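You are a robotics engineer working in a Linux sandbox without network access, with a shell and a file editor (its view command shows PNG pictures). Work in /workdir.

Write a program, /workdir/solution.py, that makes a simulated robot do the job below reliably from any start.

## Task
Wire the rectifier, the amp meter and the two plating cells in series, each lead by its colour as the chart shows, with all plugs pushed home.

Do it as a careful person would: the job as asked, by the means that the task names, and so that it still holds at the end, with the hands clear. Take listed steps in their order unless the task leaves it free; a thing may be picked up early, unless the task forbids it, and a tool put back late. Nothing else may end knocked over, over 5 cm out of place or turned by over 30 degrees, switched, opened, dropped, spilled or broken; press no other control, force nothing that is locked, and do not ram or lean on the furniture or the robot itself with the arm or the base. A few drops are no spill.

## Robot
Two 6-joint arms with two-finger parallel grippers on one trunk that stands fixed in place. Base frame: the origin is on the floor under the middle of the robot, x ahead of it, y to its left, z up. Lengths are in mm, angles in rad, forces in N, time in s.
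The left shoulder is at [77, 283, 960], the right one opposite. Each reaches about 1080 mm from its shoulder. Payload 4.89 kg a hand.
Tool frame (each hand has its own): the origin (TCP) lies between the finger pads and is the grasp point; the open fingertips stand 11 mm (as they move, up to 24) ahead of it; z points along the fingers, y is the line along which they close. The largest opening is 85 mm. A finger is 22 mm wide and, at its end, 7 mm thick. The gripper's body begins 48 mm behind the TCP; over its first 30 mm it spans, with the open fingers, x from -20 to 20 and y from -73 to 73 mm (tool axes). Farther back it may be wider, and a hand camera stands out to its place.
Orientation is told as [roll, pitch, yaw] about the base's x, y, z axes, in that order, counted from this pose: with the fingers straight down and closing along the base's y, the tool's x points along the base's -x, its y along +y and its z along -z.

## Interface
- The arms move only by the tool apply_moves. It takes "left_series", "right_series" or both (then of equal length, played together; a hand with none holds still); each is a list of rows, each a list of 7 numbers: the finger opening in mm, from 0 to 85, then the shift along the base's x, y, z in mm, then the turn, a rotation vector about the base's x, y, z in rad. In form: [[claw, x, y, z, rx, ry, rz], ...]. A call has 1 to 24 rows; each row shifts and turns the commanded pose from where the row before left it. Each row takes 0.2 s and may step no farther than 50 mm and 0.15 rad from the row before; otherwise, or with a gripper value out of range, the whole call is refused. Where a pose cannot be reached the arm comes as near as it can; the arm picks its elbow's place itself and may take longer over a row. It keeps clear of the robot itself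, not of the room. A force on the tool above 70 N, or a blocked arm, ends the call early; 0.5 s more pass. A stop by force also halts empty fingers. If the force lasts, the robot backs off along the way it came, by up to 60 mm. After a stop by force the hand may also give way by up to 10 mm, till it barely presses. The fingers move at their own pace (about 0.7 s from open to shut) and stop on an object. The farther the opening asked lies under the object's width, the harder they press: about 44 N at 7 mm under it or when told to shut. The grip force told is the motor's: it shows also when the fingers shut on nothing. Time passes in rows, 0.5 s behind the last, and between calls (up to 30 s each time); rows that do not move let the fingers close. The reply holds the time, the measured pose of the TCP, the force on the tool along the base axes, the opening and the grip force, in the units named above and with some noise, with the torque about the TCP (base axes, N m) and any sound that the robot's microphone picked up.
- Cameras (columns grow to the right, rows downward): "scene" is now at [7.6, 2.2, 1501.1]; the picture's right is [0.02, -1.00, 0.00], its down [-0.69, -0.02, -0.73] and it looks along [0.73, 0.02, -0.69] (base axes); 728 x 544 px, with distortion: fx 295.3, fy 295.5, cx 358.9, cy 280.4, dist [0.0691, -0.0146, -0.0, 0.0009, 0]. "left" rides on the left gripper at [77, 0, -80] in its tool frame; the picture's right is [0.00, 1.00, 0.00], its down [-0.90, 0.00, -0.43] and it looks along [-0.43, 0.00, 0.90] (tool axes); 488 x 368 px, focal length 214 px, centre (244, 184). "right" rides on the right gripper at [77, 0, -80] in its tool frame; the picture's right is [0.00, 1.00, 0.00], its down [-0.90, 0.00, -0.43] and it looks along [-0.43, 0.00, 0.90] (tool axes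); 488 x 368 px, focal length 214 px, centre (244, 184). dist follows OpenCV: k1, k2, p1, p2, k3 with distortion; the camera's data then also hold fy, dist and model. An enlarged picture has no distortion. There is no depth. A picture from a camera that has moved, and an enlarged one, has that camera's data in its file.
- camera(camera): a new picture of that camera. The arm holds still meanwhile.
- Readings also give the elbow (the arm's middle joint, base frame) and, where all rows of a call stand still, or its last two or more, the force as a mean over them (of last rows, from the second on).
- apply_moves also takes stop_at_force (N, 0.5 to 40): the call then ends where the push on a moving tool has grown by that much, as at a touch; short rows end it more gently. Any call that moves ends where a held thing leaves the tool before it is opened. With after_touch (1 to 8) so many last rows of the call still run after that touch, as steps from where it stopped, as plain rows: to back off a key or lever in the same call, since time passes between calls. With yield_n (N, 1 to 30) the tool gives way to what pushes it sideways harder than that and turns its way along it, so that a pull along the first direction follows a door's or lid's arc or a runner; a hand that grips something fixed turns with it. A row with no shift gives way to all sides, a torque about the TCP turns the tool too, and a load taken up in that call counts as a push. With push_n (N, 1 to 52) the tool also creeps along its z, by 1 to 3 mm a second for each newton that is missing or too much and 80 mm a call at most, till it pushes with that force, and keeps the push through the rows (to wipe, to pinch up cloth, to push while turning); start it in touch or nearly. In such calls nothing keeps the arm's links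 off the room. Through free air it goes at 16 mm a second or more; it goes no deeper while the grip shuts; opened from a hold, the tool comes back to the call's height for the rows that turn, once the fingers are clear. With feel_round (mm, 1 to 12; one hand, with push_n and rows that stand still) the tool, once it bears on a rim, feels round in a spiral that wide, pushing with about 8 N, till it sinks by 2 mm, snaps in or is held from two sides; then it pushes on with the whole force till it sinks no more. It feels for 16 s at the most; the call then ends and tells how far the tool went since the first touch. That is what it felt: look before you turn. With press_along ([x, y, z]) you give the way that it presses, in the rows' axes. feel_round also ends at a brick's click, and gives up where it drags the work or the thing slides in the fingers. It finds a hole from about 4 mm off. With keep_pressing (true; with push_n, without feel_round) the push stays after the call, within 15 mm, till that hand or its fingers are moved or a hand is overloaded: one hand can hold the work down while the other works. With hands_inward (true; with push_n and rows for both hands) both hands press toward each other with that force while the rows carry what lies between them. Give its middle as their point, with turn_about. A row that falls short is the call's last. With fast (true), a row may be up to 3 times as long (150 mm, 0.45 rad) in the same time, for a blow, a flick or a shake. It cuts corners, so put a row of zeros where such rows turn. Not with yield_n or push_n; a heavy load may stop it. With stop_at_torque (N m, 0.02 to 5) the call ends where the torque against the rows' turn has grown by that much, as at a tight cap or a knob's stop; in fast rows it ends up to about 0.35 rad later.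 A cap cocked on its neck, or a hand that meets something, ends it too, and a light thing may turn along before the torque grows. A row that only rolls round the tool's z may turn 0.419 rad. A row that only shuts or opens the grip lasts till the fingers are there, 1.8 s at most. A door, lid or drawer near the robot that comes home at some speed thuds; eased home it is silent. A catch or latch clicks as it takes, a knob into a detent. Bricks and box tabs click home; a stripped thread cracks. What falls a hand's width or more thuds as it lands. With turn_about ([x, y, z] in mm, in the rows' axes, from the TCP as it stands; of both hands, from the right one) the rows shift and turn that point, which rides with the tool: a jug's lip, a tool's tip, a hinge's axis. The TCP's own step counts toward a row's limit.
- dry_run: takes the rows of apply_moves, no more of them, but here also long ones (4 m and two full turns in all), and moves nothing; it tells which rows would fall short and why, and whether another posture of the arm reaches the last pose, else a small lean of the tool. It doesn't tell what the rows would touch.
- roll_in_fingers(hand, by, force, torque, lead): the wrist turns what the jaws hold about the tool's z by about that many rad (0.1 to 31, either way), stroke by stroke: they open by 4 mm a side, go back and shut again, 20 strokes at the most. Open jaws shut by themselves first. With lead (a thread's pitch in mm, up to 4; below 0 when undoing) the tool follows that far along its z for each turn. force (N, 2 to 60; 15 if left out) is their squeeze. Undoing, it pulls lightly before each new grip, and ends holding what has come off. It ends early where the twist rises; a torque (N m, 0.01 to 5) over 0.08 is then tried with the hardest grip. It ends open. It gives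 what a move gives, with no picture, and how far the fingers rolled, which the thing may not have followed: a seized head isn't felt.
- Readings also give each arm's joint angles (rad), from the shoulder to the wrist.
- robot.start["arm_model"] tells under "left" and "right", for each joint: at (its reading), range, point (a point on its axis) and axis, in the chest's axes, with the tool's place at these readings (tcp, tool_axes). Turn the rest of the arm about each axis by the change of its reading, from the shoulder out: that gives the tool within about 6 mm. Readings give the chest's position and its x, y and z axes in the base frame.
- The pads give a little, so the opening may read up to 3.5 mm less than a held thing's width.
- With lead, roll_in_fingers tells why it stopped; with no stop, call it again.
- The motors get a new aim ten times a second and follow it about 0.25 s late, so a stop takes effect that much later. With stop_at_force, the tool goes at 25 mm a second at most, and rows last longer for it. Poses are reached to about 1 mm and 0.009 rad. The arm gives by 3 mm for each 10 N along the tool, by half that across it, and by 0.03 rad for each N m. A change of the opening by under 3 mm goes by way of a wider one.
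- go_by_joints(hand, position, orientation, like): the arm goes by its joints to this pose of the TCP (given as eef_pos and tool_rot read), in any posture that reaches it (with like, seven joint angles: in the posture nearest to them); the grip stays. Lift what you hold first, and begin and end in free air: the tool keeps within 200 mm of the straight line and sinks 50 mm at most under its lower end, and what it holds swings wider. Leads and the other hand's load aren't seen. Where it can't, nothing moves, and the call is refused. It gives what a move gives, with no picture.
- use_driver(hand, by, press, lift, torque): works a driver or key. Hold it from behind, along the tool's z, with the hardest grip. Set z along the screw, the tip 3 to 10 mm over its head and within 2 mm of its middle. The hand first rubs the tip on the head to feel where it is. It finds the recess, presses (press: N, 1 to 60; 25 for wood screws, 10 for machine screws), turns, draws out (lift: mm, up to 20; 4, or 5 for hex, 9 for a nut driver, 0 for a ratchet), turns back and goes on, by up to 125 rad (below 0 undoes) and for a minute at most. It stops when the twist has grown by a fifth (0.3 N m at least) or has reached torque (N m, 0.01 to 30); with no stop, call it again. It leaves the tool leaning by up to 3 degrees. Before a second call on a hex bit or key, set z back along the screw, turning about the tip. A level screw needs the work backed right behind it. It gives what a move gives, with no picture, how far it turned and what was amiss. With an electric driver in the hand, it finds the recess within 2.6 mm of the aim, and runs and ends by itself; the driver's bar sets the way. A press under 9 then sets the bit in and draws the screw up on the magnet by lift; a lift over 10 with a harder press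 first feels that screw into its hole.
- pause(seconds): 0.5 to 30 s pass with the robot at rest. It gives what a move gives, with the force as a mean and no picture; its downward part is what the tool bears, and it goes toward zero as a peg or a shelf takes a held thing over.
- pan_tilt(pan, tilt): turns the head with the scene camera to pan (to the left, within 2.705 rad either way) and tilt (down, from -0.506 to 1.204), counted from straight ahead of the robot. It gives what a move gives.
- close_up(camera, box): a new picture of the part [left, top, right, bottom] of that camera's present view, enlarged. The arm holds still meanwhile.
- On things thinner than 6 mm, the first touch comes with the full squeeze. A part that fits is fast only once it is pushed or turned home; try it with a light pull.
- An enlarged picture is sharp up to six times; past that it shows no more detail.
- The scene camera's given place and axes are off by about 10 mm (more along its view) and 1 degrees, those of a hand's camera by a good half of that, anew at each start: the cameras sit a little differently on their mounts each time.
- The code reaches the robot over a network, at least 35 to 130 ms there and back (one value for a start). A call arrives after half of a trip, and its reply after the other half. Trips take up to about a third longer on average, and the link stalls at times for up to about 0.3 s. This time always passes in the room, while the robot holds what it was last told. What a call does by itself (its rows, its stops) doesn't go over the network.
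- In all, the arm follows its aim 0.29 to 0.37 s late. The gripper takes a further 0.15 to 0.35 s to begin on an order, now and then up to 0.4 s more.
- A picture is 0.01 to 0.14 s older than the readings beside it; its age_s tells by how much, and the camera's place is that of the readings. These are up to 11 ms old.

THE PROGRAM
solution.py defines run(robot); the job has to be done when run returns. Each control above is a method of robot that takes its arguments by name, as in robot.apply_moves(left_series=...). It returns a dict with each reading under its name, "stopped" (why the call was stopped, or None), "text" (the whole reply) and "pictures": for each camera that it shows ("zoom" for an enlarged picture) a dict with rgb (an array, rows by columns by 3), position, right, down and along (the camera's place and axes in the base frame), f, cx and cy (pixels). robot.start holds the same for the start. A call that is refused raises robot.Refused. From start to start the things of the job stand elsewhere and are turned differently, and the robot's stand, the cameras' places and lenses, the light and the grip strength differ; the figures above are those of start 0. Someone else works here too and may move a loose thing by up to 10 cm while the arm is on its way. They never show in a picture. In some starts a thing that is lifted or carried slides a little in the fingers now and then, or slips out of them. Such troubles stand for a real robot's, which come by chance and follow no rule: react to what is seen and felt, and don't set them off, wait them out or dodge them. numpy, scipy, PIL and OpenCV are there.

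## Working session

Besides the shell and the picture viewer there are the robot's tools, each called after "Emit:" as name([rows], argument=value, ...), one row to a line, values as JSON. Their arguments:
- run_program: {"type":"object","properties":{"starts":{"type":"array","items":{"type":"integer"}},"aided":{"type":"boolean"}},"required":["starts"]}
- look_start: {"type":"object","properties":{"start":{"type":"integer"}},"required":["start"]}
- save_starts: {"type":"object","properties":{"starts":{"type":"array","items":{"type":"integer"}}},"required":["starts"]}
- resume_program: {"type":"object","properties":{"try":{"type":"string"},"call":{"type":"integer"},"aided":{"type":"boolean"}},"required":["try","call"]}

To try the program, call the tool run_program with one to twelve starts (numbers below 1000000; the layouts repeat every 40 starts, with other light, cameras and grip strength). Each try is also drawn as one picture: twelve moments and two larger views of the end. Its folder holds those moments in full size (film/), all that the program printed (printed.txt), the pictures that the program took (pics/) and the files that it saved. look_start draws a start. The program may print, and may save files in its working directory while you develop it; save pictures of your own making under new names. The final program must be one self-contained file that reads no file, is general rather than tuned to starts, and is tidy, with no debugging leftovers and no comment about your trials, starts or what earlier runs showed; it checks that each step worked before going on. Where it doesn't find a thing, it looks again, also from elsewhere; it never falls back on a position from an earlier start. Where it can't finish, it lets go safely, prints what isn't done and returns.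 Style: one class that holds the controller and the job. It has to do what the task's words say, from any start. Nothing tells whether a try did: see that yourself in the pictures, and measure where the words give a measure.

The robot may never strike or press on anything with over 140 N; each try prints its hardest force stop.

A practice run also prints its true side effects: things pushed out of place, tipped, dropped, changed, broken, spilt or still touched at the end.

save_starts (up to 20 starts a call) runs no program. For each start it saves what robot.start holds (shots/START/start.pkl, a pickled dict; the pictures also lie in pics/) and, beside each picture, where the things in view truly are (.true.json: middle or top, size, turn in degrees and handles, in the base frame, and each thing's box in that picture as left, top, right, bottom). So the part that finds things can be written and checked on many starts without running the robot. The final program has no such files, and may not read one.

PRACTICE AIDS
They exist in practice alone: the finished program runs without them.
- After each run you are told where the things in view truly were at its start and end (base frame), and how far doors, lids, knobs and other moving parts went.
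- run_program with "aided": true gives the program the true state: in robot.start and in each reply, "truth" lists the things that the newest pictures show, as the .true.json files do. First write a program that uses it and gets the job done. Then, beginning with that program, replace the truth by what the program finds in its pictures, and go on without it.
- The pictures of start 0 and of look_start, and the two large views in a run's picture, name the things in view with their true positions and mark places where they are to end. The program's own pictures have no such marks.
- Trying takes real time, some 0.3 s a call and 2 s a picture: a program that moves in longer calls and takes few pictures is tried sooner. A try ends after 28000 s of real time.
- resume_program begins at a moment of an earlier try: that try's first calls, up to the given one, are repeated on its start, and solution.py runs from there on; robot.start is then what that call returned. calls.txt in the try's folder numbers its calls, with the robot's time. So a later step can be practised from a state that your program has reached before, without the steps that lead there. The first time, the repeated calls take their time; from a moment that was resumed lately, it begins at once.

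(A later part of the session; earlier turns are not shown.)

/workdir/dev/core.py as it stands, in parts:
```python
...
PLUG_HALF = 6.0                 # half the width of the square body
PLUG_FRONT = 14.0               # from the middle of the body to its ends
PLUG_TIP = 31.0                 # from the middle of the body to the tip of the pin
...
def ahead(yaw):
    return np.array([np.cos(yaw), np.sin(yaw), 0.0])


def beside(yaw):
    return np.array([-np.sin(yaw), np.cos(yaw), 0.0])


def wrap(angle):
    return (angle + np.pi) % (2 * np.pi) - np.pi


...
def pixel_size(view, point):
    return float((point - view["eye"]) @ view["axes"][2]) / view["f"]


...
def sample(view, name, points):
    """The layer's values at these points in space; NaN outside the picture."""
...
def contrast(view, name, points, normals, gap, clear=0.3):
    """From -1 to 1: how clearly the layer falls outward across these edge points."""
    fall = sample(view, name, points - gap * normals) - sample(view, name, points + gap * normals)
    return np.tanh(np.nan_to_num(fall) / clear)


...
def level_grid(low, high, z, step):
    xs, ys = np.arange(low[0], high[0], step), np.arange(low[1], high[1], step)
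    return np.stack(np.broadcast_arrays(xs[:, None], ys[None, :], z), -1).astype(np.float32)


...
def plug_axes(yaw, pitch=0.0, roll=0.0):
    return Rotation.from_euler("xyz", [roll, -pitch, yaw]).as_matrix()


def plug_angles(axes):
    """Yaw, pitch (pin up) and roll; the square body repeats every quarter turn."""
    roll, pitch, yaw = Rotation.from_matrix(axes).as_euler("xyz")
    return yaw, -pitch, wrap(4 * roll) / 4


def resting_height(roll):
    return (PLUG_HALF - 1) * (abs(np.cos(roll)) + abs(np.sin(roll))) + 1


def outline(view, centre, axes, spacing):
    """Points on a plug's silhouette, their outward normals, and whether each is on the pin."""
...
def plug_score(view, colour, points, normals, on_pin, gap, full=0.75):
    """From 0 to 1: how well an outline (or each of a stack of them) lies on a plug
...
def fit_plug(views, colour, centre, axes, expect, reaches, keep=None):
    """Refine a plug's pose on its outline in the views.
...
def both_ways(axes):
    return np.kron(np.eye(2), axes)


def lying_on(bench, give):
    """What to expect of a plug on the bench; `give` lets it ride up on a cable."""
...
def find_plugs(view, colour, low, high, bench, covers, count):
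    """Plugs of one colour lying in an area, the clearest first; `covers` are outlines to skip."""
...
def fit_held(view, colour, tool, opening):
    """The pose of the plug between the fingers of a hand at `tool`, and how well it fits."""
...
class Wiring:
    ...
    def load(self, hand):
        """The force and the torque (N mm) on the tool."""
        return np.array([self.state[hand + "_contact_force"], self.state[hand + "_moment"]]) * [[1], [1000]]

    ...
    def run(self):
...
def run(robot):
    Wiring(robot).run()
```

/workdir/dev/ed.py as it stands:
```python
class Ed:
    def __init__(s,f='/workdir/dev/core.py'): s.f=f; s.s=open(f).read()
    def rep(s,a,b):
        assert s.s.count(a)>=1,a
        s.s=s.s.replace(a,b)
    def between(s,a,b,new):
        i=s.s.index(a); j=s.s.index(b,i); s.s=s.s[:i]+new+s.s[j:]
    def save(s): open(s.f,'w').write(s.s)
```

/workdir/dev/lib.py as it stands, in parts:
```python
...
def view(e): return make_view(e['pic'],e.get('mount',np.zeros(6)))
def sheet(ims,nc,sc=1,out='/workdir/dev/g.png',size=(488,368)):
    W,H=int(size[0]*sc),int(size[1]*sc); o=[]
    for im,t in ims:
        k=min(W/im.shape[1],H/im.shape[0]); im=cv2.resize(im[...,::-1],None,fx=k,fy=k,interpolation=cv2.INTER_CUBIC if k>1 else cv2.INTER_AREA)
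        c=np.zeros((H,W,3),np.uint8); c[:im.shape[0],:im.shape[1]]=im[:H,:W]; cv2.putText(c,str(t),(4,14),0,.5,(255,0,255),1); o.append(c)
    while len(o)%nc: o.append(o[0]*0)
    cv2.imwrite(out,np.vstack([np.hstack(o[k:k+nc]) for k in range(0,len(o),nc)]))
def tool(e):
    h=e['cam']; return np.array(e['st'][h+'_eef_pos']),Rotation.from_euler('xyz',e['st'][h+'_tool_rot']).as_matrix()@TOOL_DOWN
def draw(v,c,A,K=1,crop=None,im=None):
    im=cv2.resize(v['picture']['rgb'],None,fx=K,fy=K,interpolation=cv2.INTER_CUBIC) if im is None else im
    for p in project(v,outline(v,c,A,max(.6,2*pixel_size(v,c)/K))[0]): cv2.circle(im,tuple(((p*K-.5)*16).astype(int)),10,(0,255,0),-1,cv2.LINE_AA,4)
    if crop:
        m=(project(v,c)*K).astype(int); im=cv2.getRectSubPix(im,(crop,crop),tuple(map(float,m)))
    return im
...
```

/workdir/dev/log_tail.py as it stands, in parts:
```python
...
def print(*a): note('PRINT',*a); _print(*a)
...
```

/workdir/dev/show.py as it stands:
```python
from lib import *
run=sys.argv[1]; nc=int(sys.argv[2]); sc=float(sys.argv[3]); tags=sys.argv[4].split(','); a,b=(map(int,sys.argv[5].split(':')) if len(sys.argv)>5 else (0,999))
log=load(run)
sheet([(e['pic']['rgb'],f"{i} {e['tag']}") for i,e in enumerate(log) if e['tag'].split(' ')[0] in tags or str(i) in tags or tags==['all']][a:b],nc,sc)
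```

```bash
cd /workdir/dev; grep -v '^    d ' ../runs/018_start18/trace.txt | cut -c1-220 | tail -32; python show.py ../runs/018_start18 3 0.9 13,55,56,57,58,59,60,61,62,63,64,65,66,67,68,69,70,71,72,73 0:12; grep -B3 -A22 'call 291' ../runs/017_start14/trace.txt | cut -c1-200
```

```text
survey pic 53 [('blu', 0.85), ('blu', 0.85), ('bla', 0.89)] seated 5
serve ('copper cell', -1) blue call 324 pic 54 (array([ 756., -184.,  748.]), array([-26.,   0.,  36.]), {'opening': 28.0, 'fit': True, 'way': 0, 'cost': 0.0}, 23)
  reach way 0 open 28.0 score 0.92 overhang -60
  held blue gap 12.0 at [-2.16 -0.29 25.34] ang [0.  1.6 0. ] q 0.85
  call 354 heard: snap
  seated yellow gap 0.0
  seated blue gap 0.6
survey pic 60 [('blu', 0.86), ('bla', 0.9)] seated 6
serve ('nickel cell', 1) blue call 373 pic 61 (array([ 722., -273.,  748.]), array([-52.,   0., -22.]), {'opening': 28.0, 'fit': True, 'way': 0, 'cost': 0.0}, -37)
  reach way 0 open 28.0 score 0.9 overhang -150
  held blue gap 11.9 at [-1.94 -0.19 26.18] ang [-0.1  4.5 -0.3] q 0.85
  call 405 heard: snap
  seated blue gap 0.3
survey pic 68 [] seated 7
PRINT search
  seated blue gap 0.3
serve ('nickel cell', -1) black call 435 pic 72 (array([ 815., -256.,  745.]), array([-8.,  0., -0.]), {'opening': 28.0, 'fit': True, 'way': 1, 'cost': 3.0}, 8)
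  reach way 1 open 28.0 score 0.58 overhang 28
  UNDER 28 aside [ -0. -30.   0.] call 444 pic 73
  held black gap 12.0 at [-5.42 -0.22 25.36] ang [-0.7  0.  -0.5] q 0.81
  call 473 heard: snap
  seated blue gap 0.6
  seated black gap 0.1
  seated black gap 0.1
  seated red gap 0.0
  seated red gap -0.2
  seated yellow gap -0.2
  seated yellow gap 0.1
  seated blue gap 0.5
  seated blue gap 0.6
  seated black gap 0.1
PRINT All plugs are home.
survey pic 48 [('blu', 0.88), ('bla', 0.89), ('bla', 0.87)] seated 5
serve ('copper cell', -1) blue call 283 pic 49 (array([730., -53., 746.]), array([58.,  0.,  4.]), {'opening': 28.0, 'fit': True, 'way': 0, 'cost': 0.0}, -37)
  reach way 0 open 28.0 score 0.89 overhang 13
  UNDER 13 aside [ 10. -17.   0.] call 291 pic 50
  held blue gap 12.0 at [-12.02   0.11  25.79] ang [-1.1  5.6 -2.1] q 0.83
    d  -3.9 off -0.6 -1.0 push   0.5 side [-0.   0.4  1. ] bend [ -0.  10. -58.] 
    d  -1.8 off -0.7 -0.1 push   0.2 side [-0.   0.2 -0.2] bend [  1. -15. -39.] 
    d   0.5 off -0.4  0.3 push   1.5 side [-0.1  1.5 -0.1] bend [  2. -37. -91.] 
    d   2.5 off -0.3  0.7 push   0.6 side [-0.1  1.4  2.1] bend [  0.  -1. -39.] 
    d   4.5 off -0.3  0.7 push   3.9 side [-0.   0.6  0.6] bend [  1. -23. -16.] 
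    d   6.4 off -0.2  0.9 push   3.9 side [-0.2  3.2  0.8] bend [ -1.  12. -43.] 
    d   7.5 off -0.3  0.8 push   3.5 side [-0.1  1.2  1. ] bend [  0. -10. -49.] 
    d   9.1 off -0.1  0.9 push   4.7 side [-0.   1.   0.6] bend [ -0.   1. -34.] 
    d   9.8 off -0.3  0.7 push   8.0 side [-0.1  1.6  0.8] bend [  1. -26. -87.] 
    d  10.4 off -0.3  0.6 push   9.0 side [-0.1  2.   2.6] bend [ -1.  15. -63.] 
    d  11.4 off -0.2  0.9 push  11.0 side [ 0.  -0.4  1.6] bend [  1. -37. -46.] 
    d  13.7 off -0.4  0.8 push   8.7 side [-0.   0.   2.6] bend [ -1.  24. -44.] 
    d  14.1 off -0.3  0.8 push   9.6 side [ 0.  -0.8  1.6] bend [  1. -35. -81.] 
  call 320 heard: snap
    d  15.5 off -0.5  0.6 push   9.8 side [-0.   1.   1.9] bend [  1. -17. -42.] SNAP
    d  17.4 off -1.2  0.2 push   8.7 side [ 0.1 -2.   0.7] bend [-0. -2. 63.] SNAP
    d  19.1 off -1.5  0.4 push  10.0 side [ 0.  -1.6  0.1] bend [ 22. -15.  54.] SNAP
  seated yellow gap 0.1
  seated blue gap 0.4
survey pic 55 [('bla', 0.9), ('bla', 0.87)] seated 6
serve ('rectifier', 1) black call 336 pic 56 (array([848., 333., 746.]), array([ 6.,  0., -0.]), {'opening': 28.0, 'fit': True, 'way': 0, 'cost': 0.0}, 4)
```

View /workdir/dev/g.png

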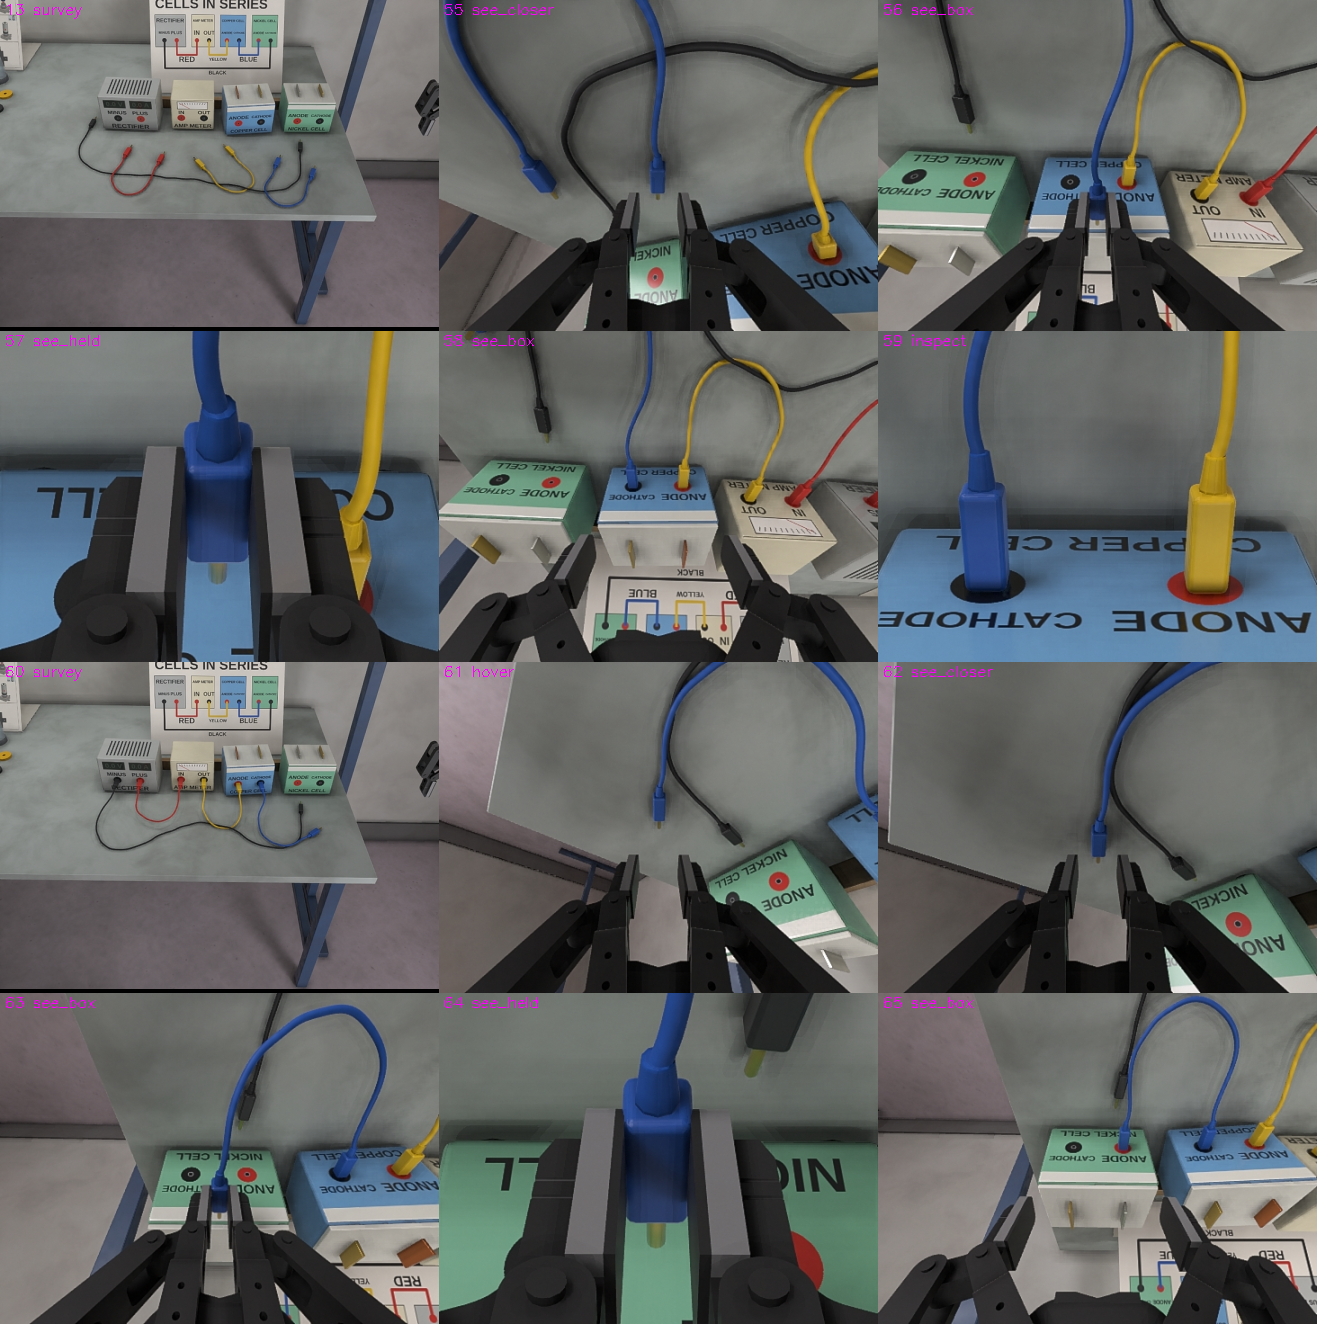

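```bash
cd /workdir/dev; cp core.py core_v3.py; cat > x.py <<'E'
from ed import Ed
e=Ed()
e.between('def resting_height(','def outline(','''def resting_height(roll, pitch=0.0):
    """The height of a lying plug's middle; steeply pitched, it rests on its pin."""
    half = (PLUG_HALF - 1) * (abs(np.cos(roll)) + abs(np.sin(roll))) + 1
    return max(half * np.cos(pitch) + (PLUG_FRONT - 1) * abs(np.sin(pitch)), 1 - (PLUG_TIP - 1) * np.sin(pitch))


''')
e.between('def lying_on(','def find_plugs(','''def lying_on(bench, give, sway, likely_pitch=0.0):
    """What to expect of a plug on the bench.  A cable under it may raise it by about `give`,
    and its lead may pitch it by about `sway`."""
    def expect(centre, axes):
        yaw, pitch, roll = plug_angles(axes)
        prior = [0, 0, bench + resting_height(roll, pitch) - centre[2], 0, pitch - likely_pitch, 0]
        return both_ways(plug_axes(yaw)), np.array(prior), np.array([10, 10, give, 0.15, sway, 0.5])
    return expect


''')
e.between('def settle_plug(','def fit_held(','''def standing_out(view, colour, spot):
    """The layer's value round a spot, and by how much a plug at the spot rises over that."""
    around = sample(view, colour, spot + level_grid((-20, -20), (20.1, 20.1), 0, 2.0))
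    ground = np.nanmedian(around)
    return ground, max(np.nanmax(around[7:14, 7:14]) - ground, 0.75)


def settle_plug(view, colour, spot, bench):
    """The plug pose that best explains a lump of its colour: level, or else with its rear end
    held up by its lead."""
    ground, full = standing_out(view, colour, spot)
    shifts = level_grid((-16, -6), (16.1, 6.1), 0, 2.0).reshape(-1, 3)

    def guess(yaw, pitch):
        ray = spot - view["eye"]
        middle = view["eye"] + ray * (bench + resting_height(0, pitch) - view["eye"][2]) / ray[2]
        points, normals, on_pin = outline(view, middle, plug_axes(yaw, pitch), 2.2)
        moved = shifts @ plug_axes(yaw).T
        scores = plug_score(view, colour, points + moved[:, None], normals, on_pin, 2.2, full)
        return scores.max(), yaw, middle + moved[scores.argmax()]

    def refine(start, pitch, roll):
        centre, axes, _ = fit_plug([view], colour, start[2], plug_axes(start[1], pitch, roll),
                                   lying_on(bench, 0.3, 0.015 - pitch / 3, pitch), (3.5, 2.5, 2.0, 1.5))
        return {"colour": colour, "centre": centre, "axes": axes,
                "score": plug_likeness(view, colour, centre, axes, ground, full) + pitch / 20}

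    guesses = sorted((guess(yaw, 0.0) for yaw in np.arange(-np.pi, np.pi, np.pi / 15)), key=lambda g: -g[0])
    best = guesses[0]
    rival = next(other for other in guesses if abs(wrap(other[1] - best[1])) > 1.2)
    plugs = [refine(best, 0.0, 0.0), refine(best, 0.0, np.pi / 4), refine(rival, 0.0, 0.0)]
    if 0.4 < max(plug["score"] for plug in plugs) < 0.85:
        for pitch in (-0.3, -0.55):
            start = max((guess(best[1] + turn, pitch) for turn in np.arange(-2, 3) * 0.17), key=lambda g: g[0])
            plugs += [refine(start, pitch, roll) for roll in (0.0, np.pi / 4)]
    return max(plugs, key=lambda plug: plug["score"])


def plug_likeness(view, colour, centre, axes, ground, full):
    """From 0 to 1: how well a plug at this pose explains the picture, with its edges, its
    sleeve and its filled body."""
    gap = max(1.4 * pixel_size(view, centre), 1.2)
    edges = plug_score(view, colour, *outline(view, centre, axes, 1.0), gap, full)
    behind, before = (sample(view, colour, centre + np.linspace(*span, 5)[:, None] * axes[:, 0]).mean()
                      for span in ((-18, -28), (24, 36)))
    top = sample(view, colour, centre + level_grid((-12, -4.5), (12.1, 4.6), PLUG_HALF / 2, 1.5) @ axes.T)
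    filled = np.clip(np.nan_to_num(top - ground) / (0.6 * full), 0, 1).mean()
    return float((0.8 * edges + 0.2 * np.tanh(np.nan_to_num(behind - before) / (0.4 * full))) * (1 + filled) / 2)


''')
e.rep("expect = lying_on(self.bench[hand], 2)","expect = lying_on(self.bench[hand], 2, 0.1)")
e.save()
E
python x.py
cat > e_close.py <<'E'
from lib import *
import core, core_v3, os
from multiprocessing import Pool
cv2.setNumThreads(1)
def tr(e,col,near):
    ts=[t for t in e['st']['truth'] if t['name']==col+' plug']
    if not ts: return None
    t=min(ts,key=lambda t:np.linalg.norm(np.array(t['centre'])-near)); return np.array(t['centre']),t['tilt']-90,t['yaw']+90
def err(q,t):
    d=q['centre']+2.5*q['axes'][:,0]-t[0]; y,p,r=plug_angles(q['axes'])
    return np.array([d@ahead(y),d@beside(y),d[2],np.degrees(p)-t[1],q['score']])
def one(run):
    log=load(run); out=[]
    for i,e in enumerate(log):
        if e['tag']=='see_closer' and log[i-1]['tag'] in('hover','pick'):
            h=log[i-1]; col=e['colour']; b=e['bench'][e['cam']]; p=tool(h)[0]; t0=tr(h,col,p); t1=tr(e,col,p)
            if t0 is None or t1 is None: continue
            r=[]
            for M in (core_v3,core):
                P=M.find_plugs(view(h),col,t0[0]-40,t0[0]+40,b,[],3); P=[q for q in P if np.linalg.norm(q['centre']-t0[0])<20]
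                if not P: break
                r.append(P[0])
            else:
                q=r[1]; v=view(e); vs=[view(h),v]
                s=settle_plug(v,col,q['centre'],b)
                c,A,f=fit_plug(vs,col,q['centre'],q['axes'],lying_on(b,2,.1,plug_angles(q['axes'])[1]),(3,2,1.2))
                two=dict(centre=c,axes=A,score=plug_likeness(v,col,c,A,*standing_out(v,col,c)))
                keep=dict(q,score=plug_likeness(v,col,q['centre'],q['axes'],*standing_out(v,col,c)))
                out.append((run[-11:],i,col,t0[1],t1[1],np.linalg.norm(t0[0]-t1[0]),err(r[0],t0),err(r[1],t0),err(keep,t1),err(two,t1),err(s,t1),f.mean()))
    return out
if __name__=='__main__':
    runs=sorted(sum((glob.glob(a) for a in sys.argv[1:]),[]))
    out=sum(Pool(2).map(one,runs,1),[]); pickle.dump(out,open('/tmp/close.pkl','wb')); print(len(out))
    for k,n in zip(range(6,11),('old','new','keep','two','settle')):
        E=np.array([o[k] for o in out]); print(n,'med',np.median(E,0),'p95',np.percentile(np.abs(E),95,0),'max',np.abs(E).max(0),'minscore',E[:,4].min().round(2))
    np.set_printoptions(precision=1,formatter={'float':lambda x:f'{x:.2f}' if 0<x<1 else f'{x:.0f}'})
    for o in out:
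        if abs(o[3])>5 or o[5]>2.5 or any(np.abs(o[k][:3]).max()>3 or abs(o[k][3])>7 for k in (7,8)): print(o[0],o[1],o[2][:3],o[3],o[4],'mv',round(o[5]),*o[6:11],round(o[11],2))
E
time python e_close.py '../runs/013*' '../runs/015*' '../runs/017*' '../runs/018*'
```

```text
262
old med [-0.01  0.05 -0.02  0.14  0.9 ] p95 [1.58 1.45 1.87 2.49 0.95] max [ 6.7   2.34  4.8  22.72  0.97] minscore 0.59
new med [-0.1   0.05  0.04  0.15  0.9 ] p95 [1.59 1.45 2.05 2.64 0.95] max [ 5.35  1.99  4.49 22.61  0.97] minscore 0.62
keep med [-0.11  0.04  0.06  0.14  0.91] p95 [1.63 1.46 1.78 2.64 0.95] max [10.55  9.67  4.45 22.91  0.97] minscore -0.03
two med [ 0.37  0.06 -0.03  0.84  0.92] p95 [2.86 1.46 2.79 3.98 0.95] max [12.34  9.24  4.98 17.12  0.97] minscore -0.05
settle med [-0.02  0.14  0.09  0.31  0.92] p95 [1.85 1.49 1.63 1.81 0.95] max [ 6.53  2.16  4.48 22.53  0.97] minscore 0.55
013_start12 72 bla 0 0 mv 0 [0.41 1 -0 0.53 0.64] [4 2 3 -16 0.64] [4 2 3 -16 0.59] [4 2 3 -17 0.59] [0.36 1 0.65 1 0.79] 0.51
/013_start8 46 yel 0 0 mv 0 [-7 -2 -0 0.05 0.67] [-5 -1 -0 0.08 0.70] [-5 -1 -0 0.08 0.72] [0.94 -1 -1 -2 0.91] [0.85 -1 -0 0.01 0.91] 0.77
015_start43 68 blu -14 -5 mv 11 [2 -0 -4 13 0.80] [0.21 -1 -2 2 0.83] [-11 -1 0.98 -7 0.22] [-12 -2 4 -9 0.37] [0.03 -1 -2 0.92 0.85] 0.54
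017_start87 29 red 0 0 mv 0 [0.94 -1 2 -0 0.95] [-0 -1 3 0.14 0.95] [-0 -1 3 0.14 0.95] [0.87 -1 2 1 0.96] [0.43 -1 2 0.48 0.96] 0.97
18_start121 65 bla -7 -6 mv 1 [0.20 0.09 -1 7 0.94] [0.20 0.10 -1 7 0.93] [0.89 0.82 -1 6 0.86] [3 0.39 -3 4 0.92] [0.74 0.12 -1 5 0.90] 0.85
18_start128 64 yel -8 -5 mv 5 [0.10 0.64 -2 8 0.85] [0.41 0.59 -1 8 0.84] [-4 0.98 0.53 5 0.61] [-8 0.65 5 -1 0.78] [2 0.60 -1 5 0.82] 0.63
018_start18 73 bla 0 0 mv 0 [-0 -0 -0 0.33 0.59] [-1 0.04 3 -15 0.66] [-1 0.04 3 -15 0.58] [-1 -0 0.04 -0 0.92] [-0 -0 -1 0.58 0.92] 0.83
018_start19 74 yel -23 -4 mv 11 [2 0.74 -4 23 0.68] [2 0.77 -4 23 0.67] [4 -9 -0 4 -0] [5 -9 2 -16 -0] [-4 1 0.41 4 0.71] 0.39
018_start19 83 yel -23 -4 mv 9 [5 0.43 -5 23 0.63] [4 0.47 -4 22 0.64] [2 -8 -0 3 -0] [3 -8 2 -7 -0] [-4 0.41 0.14 3 0.62] 0.32
018_start19 92 yel -23 -23 mv 1 [2 2 -5 22 0.63] [2 2 -4 23 0.62] [3 1 -4 23 0.56] [5 2 -3 5 0.79] [4 2 -4 23 0.55] 0.73
018_start19 103 yel -22 -3 mv 11 [2 0.05 -5 22 0.66] [2 0.06 -4 22 0.67] [4 -10 -0 3 -0] [5 -9 2 -14 -0] [2 2 -0 1 0.93] 0.36
018_start19 112 yel -23 -23 mv 1 [2 1 -5 23 0.61] [3 0.72 -4 23 0.66] [3 -0 -4 23 0.56] [5 0.51 -3 7 0.75] [0.29 0.94 1 -3 0.61] 0.67
018_start19 125 yel -22 -23 mv 1 [2 0.62 -4 22 0.64] [2 0.63 -4 22 0.65] [0.85 1 -4 23 0.53] [3 1 -4 10 0.71] [2 0.79 -4 22 0.58] 0.47
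real	1m17.582s
user	2m25.333s
sys	0m2.660s
```

```bash
cd /workdir/dev; cat > x.py <<'E'
from lib import *
from e_close import tr
log=load('../runs/018_start19'); ims=[]
for i in (72,73,91,92,124):
    e=log[i]; v=view(e); b=e['bench'][e['cam']]; t=tr(e,'yellow',np.array([680,130,750]))
    q=settle_plug(v,'yellow',np.append(t[0][:2],b+6),b); print(i,t,q['centre'],np.degrees(plug_angles(q['axes'])),q['score'])
    ims.append((draw(v,q['centre'],q['axes'],6,260),f'{i} fit'))
    for roll in (0,.4,.8,-.4):
        A=plug_axes(np.radians(t[2]),np.radians(t[1]),roll); c=t[0]-2.5*A[:,0]
        c,A,f=fit_plug([v],'yellow',c,A,lying_on(b,.3,.2,np.radians(t[1])),(3.5,2.5,2,1.5))
        s=plug_likeness(v,'yellow',c,A,*standing_out(v,'yellow',c)); print('   ',roll,c,np.degrees(plug_angles(A)),round(s,2),f.mean().round(2))
        ims.append((draw(v,c,A,6,260),f'{roll} {s:.2f}'))
sheet(ims,5,1,size=(260,260))
E
python x.py
```

```text
72 (array([675., 133., 752.]), -23, 41.0) [675.03 132.7  747.4 ] [ 34.23  -0.01 -14.81] 0.7450975775718689
    0 [672.38 132.76 755.82] [ 28.76 -28.54 -13.62] 0.85 0.85
    0.4 [672.5  132.85 755.74] [ 28.83 -28.62 -13.27] 0.85 0.86
    0.8 [672.64 132.82 755.17] [ 28.84 -27.97 -13.  ] 0.85 0.89
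    -0.4 [671.26 132.49 757.98] [ 27.81 -32.88 -12.81] 0.87 0.83
73 (array([675., 133., 752.]), -23, 41.0) [673.57 133.71 747.88] [ 29.52  -0.27 -16.16] 0.5682762861251831
    0 [671.36 132.17 756.79] [ 33.19 -30.6   20.18] 0.78 0.69
    0.4 [672.19 132.62 755.82] [ 31.66 -28.1   23.4 ] 0.8 0.69
    0.8 [672.76 132.81 754.75] [ 30.71 -26.54 -18.68] 0.86 0.89
    -0.4 [672.65 132.68 755.12] [ 30.64 -26.9  -15.28] 0.86 0.89
91 (array([677., 136., 752.]), -23, 40.0) [675.42 138.08 747.56] [ 21.52  -0.49 -13.48] 0.6121232509613037
    0 [674.57 135.01 755.7 ] [ 30.06 -27.63 -22.42] 0.83 0.76
    0.4 [674.49 134.83 755.93] [ 30.86 -28.72 -37.3 ] 0.82 0.92
    0.8 [674.38 134.75 756.03] [ 30.9  -28.79 -35.47] 0.82 0.96
    -0.4 [674.59 134.98 755.52] [ 30.3  -28.02 -33.74] 0.83 0.95
92 (array([676., 136., 752.]), -23, 40.0) [674.83 136.01 753.83] [ 29.44 -24.86 -29.54] 0.6193540549278259
    0 [675.12 136.32 753.39] [ 29.3  -24.34 -26.79] 0.64 0.76
    0.4 [675.51 136.53 753.21] [ 28.75 -24.08 -34.01] 0.8 0.79
    0.8 [674.43 135.67 754.27] [ 29.49 -25.36 -30.13] 0.64 0.79
    -0.4 [674.37 135.62 754.31] [ 29.52 -25.27 -29.57] 0.64 0.79
124 (array([688., 125., 752.]), -22, 29.0) [687.64 126.01 747.61] [ 20.81  -0.51 -11.47] 0.6556038856506348
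    0 [684.09 124.85 756.4 ] [ 22.39 -29.72  16.48] 0.74 0.72
    0.4 [684.07 124.83 756.76] [ 22.39 -30.66  17.21] 0.73 0.76
    0.8 [686.03 125.27 754.44] [ 20.17 -25.94 -14.62] 0.84 0.89
    -0.4 [685.7  124.99 755.3 ] [ 19.94 -27.13  -8.46] 0.83 0.85
```

View /workdir/dev/g.png

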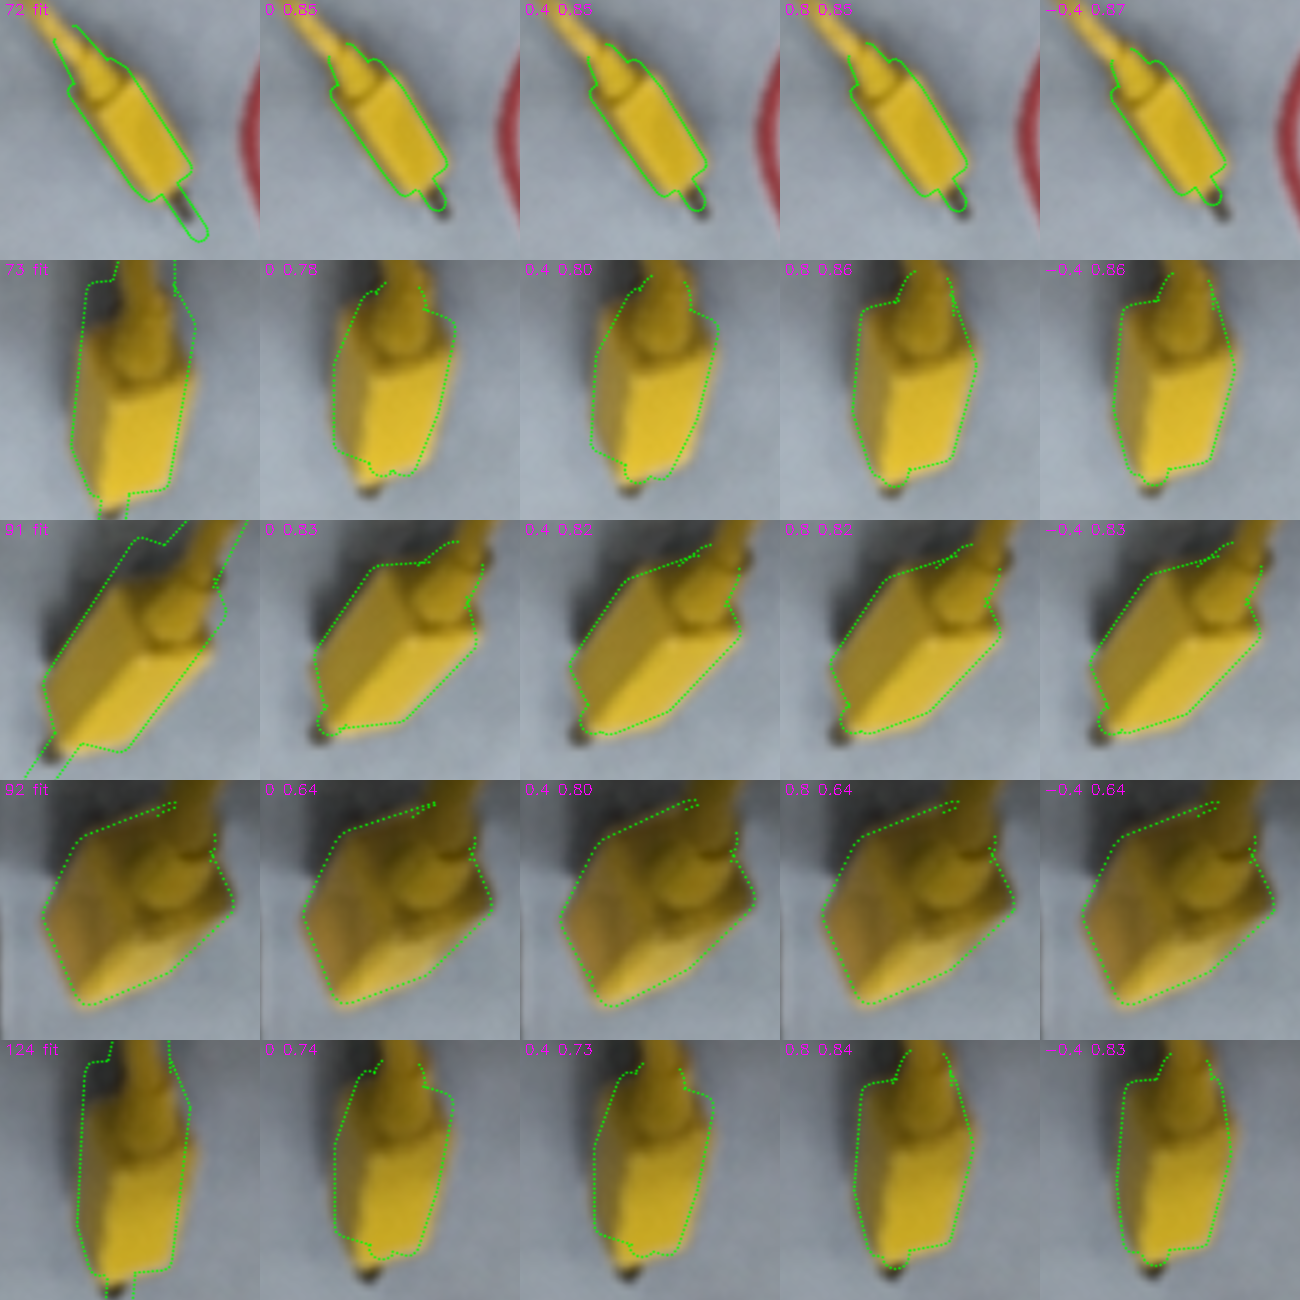

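```bash
cd /workdir/dev; cat > x.py <<'E'
from ed import Ed
e=Ed()
e.rep('''                "score": plug_likeness(view, colour, centre, axes, ground, full) + pitch / 20}''','''                "score": plug_likeness(view, colour, centre, axes, ground, full) - 0.07 * (pitch < 0)}''')
e.between('''    plugs = [refine(best, 0.0, 0.0)''','def plug_likeness(','''    plugs = [refine(best, 0.0, 0.0), refine(best, 0.0, np.pi / 4), refine(rival, 0.0, 0.0)]
    level = max(plugs, key=lambda plug: plug["score"])
    if 0.4 < level["score"] < 0.82:
        yaws = plug_angles(level["axes"])[0] + np.arange(-2, 3) * 0.17
        for pitch in (-0.3, -0.55):
            start = max((guess(yaw, pitch) for yaw in yaws), key=lambda other: other[0])
            plugs += [refine(start, pitch, roll) for roll in (-0.4, 0.4)]
    return max(plugs, key=lambda plug: plug["score"])


''')
e.rep("key=lambda g: -g[0])","key=lambda other: -other[0])")
e.rep('''    score = 0.8 * contrast(view, colour, points[..., ~on_pin, :], normals[~on_pin], gap, 0.4 * full).mean(-1)
    if on_pin.any():
        score += 0.2 * contrast(view, "brass", points[..., on_pin, :], normals[on_pin], gap).mean(-1)
    return score
''','''    body = contrast(view, colour, points[..., ~on_pin, :], normals[~on_pin], gap, 0.4 * full).mean(-1)
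    if not on_pin.any():
        return 0.9 * body
    return 0.8 * body + 0.2 * contrast(view, "brass", points[..., on_pin, :], normals[on_pin], gap).mean(-1)
''')
e.save()
E
python x.py; grep -n "plug_score" core.py; time python e_close.py '../runs/013*' '../runs/015*' '../runs/017*' '../runs/018*'
```

```text
389:def plug_score(view, colour, points, normals, on_pin, gap, full=0.75):
482:        scores = plug_score(view, colour, points + moved[:, None], normals, on_pin, 2.2, full)
508:    edges = plug_score(view, colour, *outline(view, centre, axes, 1.0), gap, full)
550:            scores = plug_score(view, colour, points[used] + shifts[:, None], normals[used], on_pin[used], 0.8)
262
old med [-0.01  0.05 -0.02  0.14  0.9 ] p95 [1.58 1.45 1.87 2.49 0.95] max [ 6.7   2.34  4.8  22.72  0.97] minscore 0.59
new med [-0.1   0.05  0.08  0.14  0.9 ] p95 [1.41 1.43 1.78 2.64 0.95] max [ 2.23  1.99  4.11 12.92  0.97] minscore 0.59
keep med [-0.12  0.03  0.09  0.13  0.91] p95 [1.49 1.46 1.78 2.5  0.95] max [ 8.85  9.47  6.01 22.46  0.97] minscore -0.09
two med [ 0.35  0.06 -0.03  0.83  0.92] p95 [2.63 1.44 2.73 3.07 0.95] max [11.86  9.4   5.5  22.02  0.97] minscore -0.01
settle med [0.02 0.14 0.11 0.31 0.92] p95 [1.79 1.48 1.6  1.81 0.95] max [3.39 1.95 2.89 8.46 0.97] minscore 0.59
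015_start43 68 blu -14 -5 mv 11 [2 -0 -4 13 0.80] [2 -0 -4 13 0.80] [-9 -1 -1 4 -0] [-12 -2 2 -6 0.32] [1 -1 -3 5 0.83] 0.55
017_start87 29 red 0 0 mv 0 [0.94 -1 2 -0 0.95] [-0 -1 3 0.14 0.95] [-0 -1 3 0.14 0.95] [0.87 -1 2 1 0.96] [0.43 -1 2 0.48 0.96] 0.97
18_start121 65 bla -7 -6 mv 1 [0.20 0.09 -1 7 0.94] [0.20 0.10 -1 7 0.93] [0.89 0.82 -1 6 0.86] [3 0.39 -3 4 0.92] [0.74 0.12 -1 5 0.90] 0.85
18_start128 64 yel -8 -5 mv 5 [0.10 0.64 -2 8 0.85] [0.41 0.59 -1 8 0.84] [-4 0.98 0.53 5 0.61] [-8 0.65 5 -1 0.78] [2 0.60 -1 5 0.82] 0.63
018_start19 74 yel -23 -4 mv 11 [2 0.74 -4 23 0.68] [0.29 0.93 2 -3 0.79] [3 -9 6 -22 0.03] [4 -9 5 -22 0.02] [2 1 0.27 2 0.91] 0.51
018_start19 83 yel -23 -4 mv 9 [5 0.43 -5 23 0.63] [0.24 0.65 2 -3 0.78] [-1 -8 6 -22 0.03] [-0 -8 5 -21 0.03] [2 1 0.16 2 0.89] 0.42
018_start19 92 yel -23 -23 mv 1 [2 2 -5 22 0.63] [-0 0.39 2 -4 0.76] [0.73 -0 2 -4 0.72] [3 0.74 -0 -2 0.72] [2 0.73 0.08 -1 0.73] 0.92
018_start19 103 yel -22 -3 mv 11 [2 0.05 -5 22 0.66] [0.20 0.11 1 -3 0.78] [3 -9 5 -22 -0] [3 -9 4 -22 -0] [2 1 0.13 1 0.90] 0.48
018_start19 112 yel -23 -23 mv 1 [2 1 -5 23 0.61] [0.38 0.87 2 -3 0.78] [-0 -0 2 -3 0.58] [2 0.50 -0 -1 0.63] [0.50 0.92 1 -2 0.62] 0.73
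018_start19 125 yel -22 -23 mv 1 [2 0.62 -4 22 0.64] [0.52 0.81 2 -4 0.76] [-0 1 2 -3 0.59] [0.71 1 0.35 -2 0.63] [0.43 0.73 0.79 -1 0.59] 0.75
real	1m16.152s
user	2m22.051s
sys	0m1.987s
```

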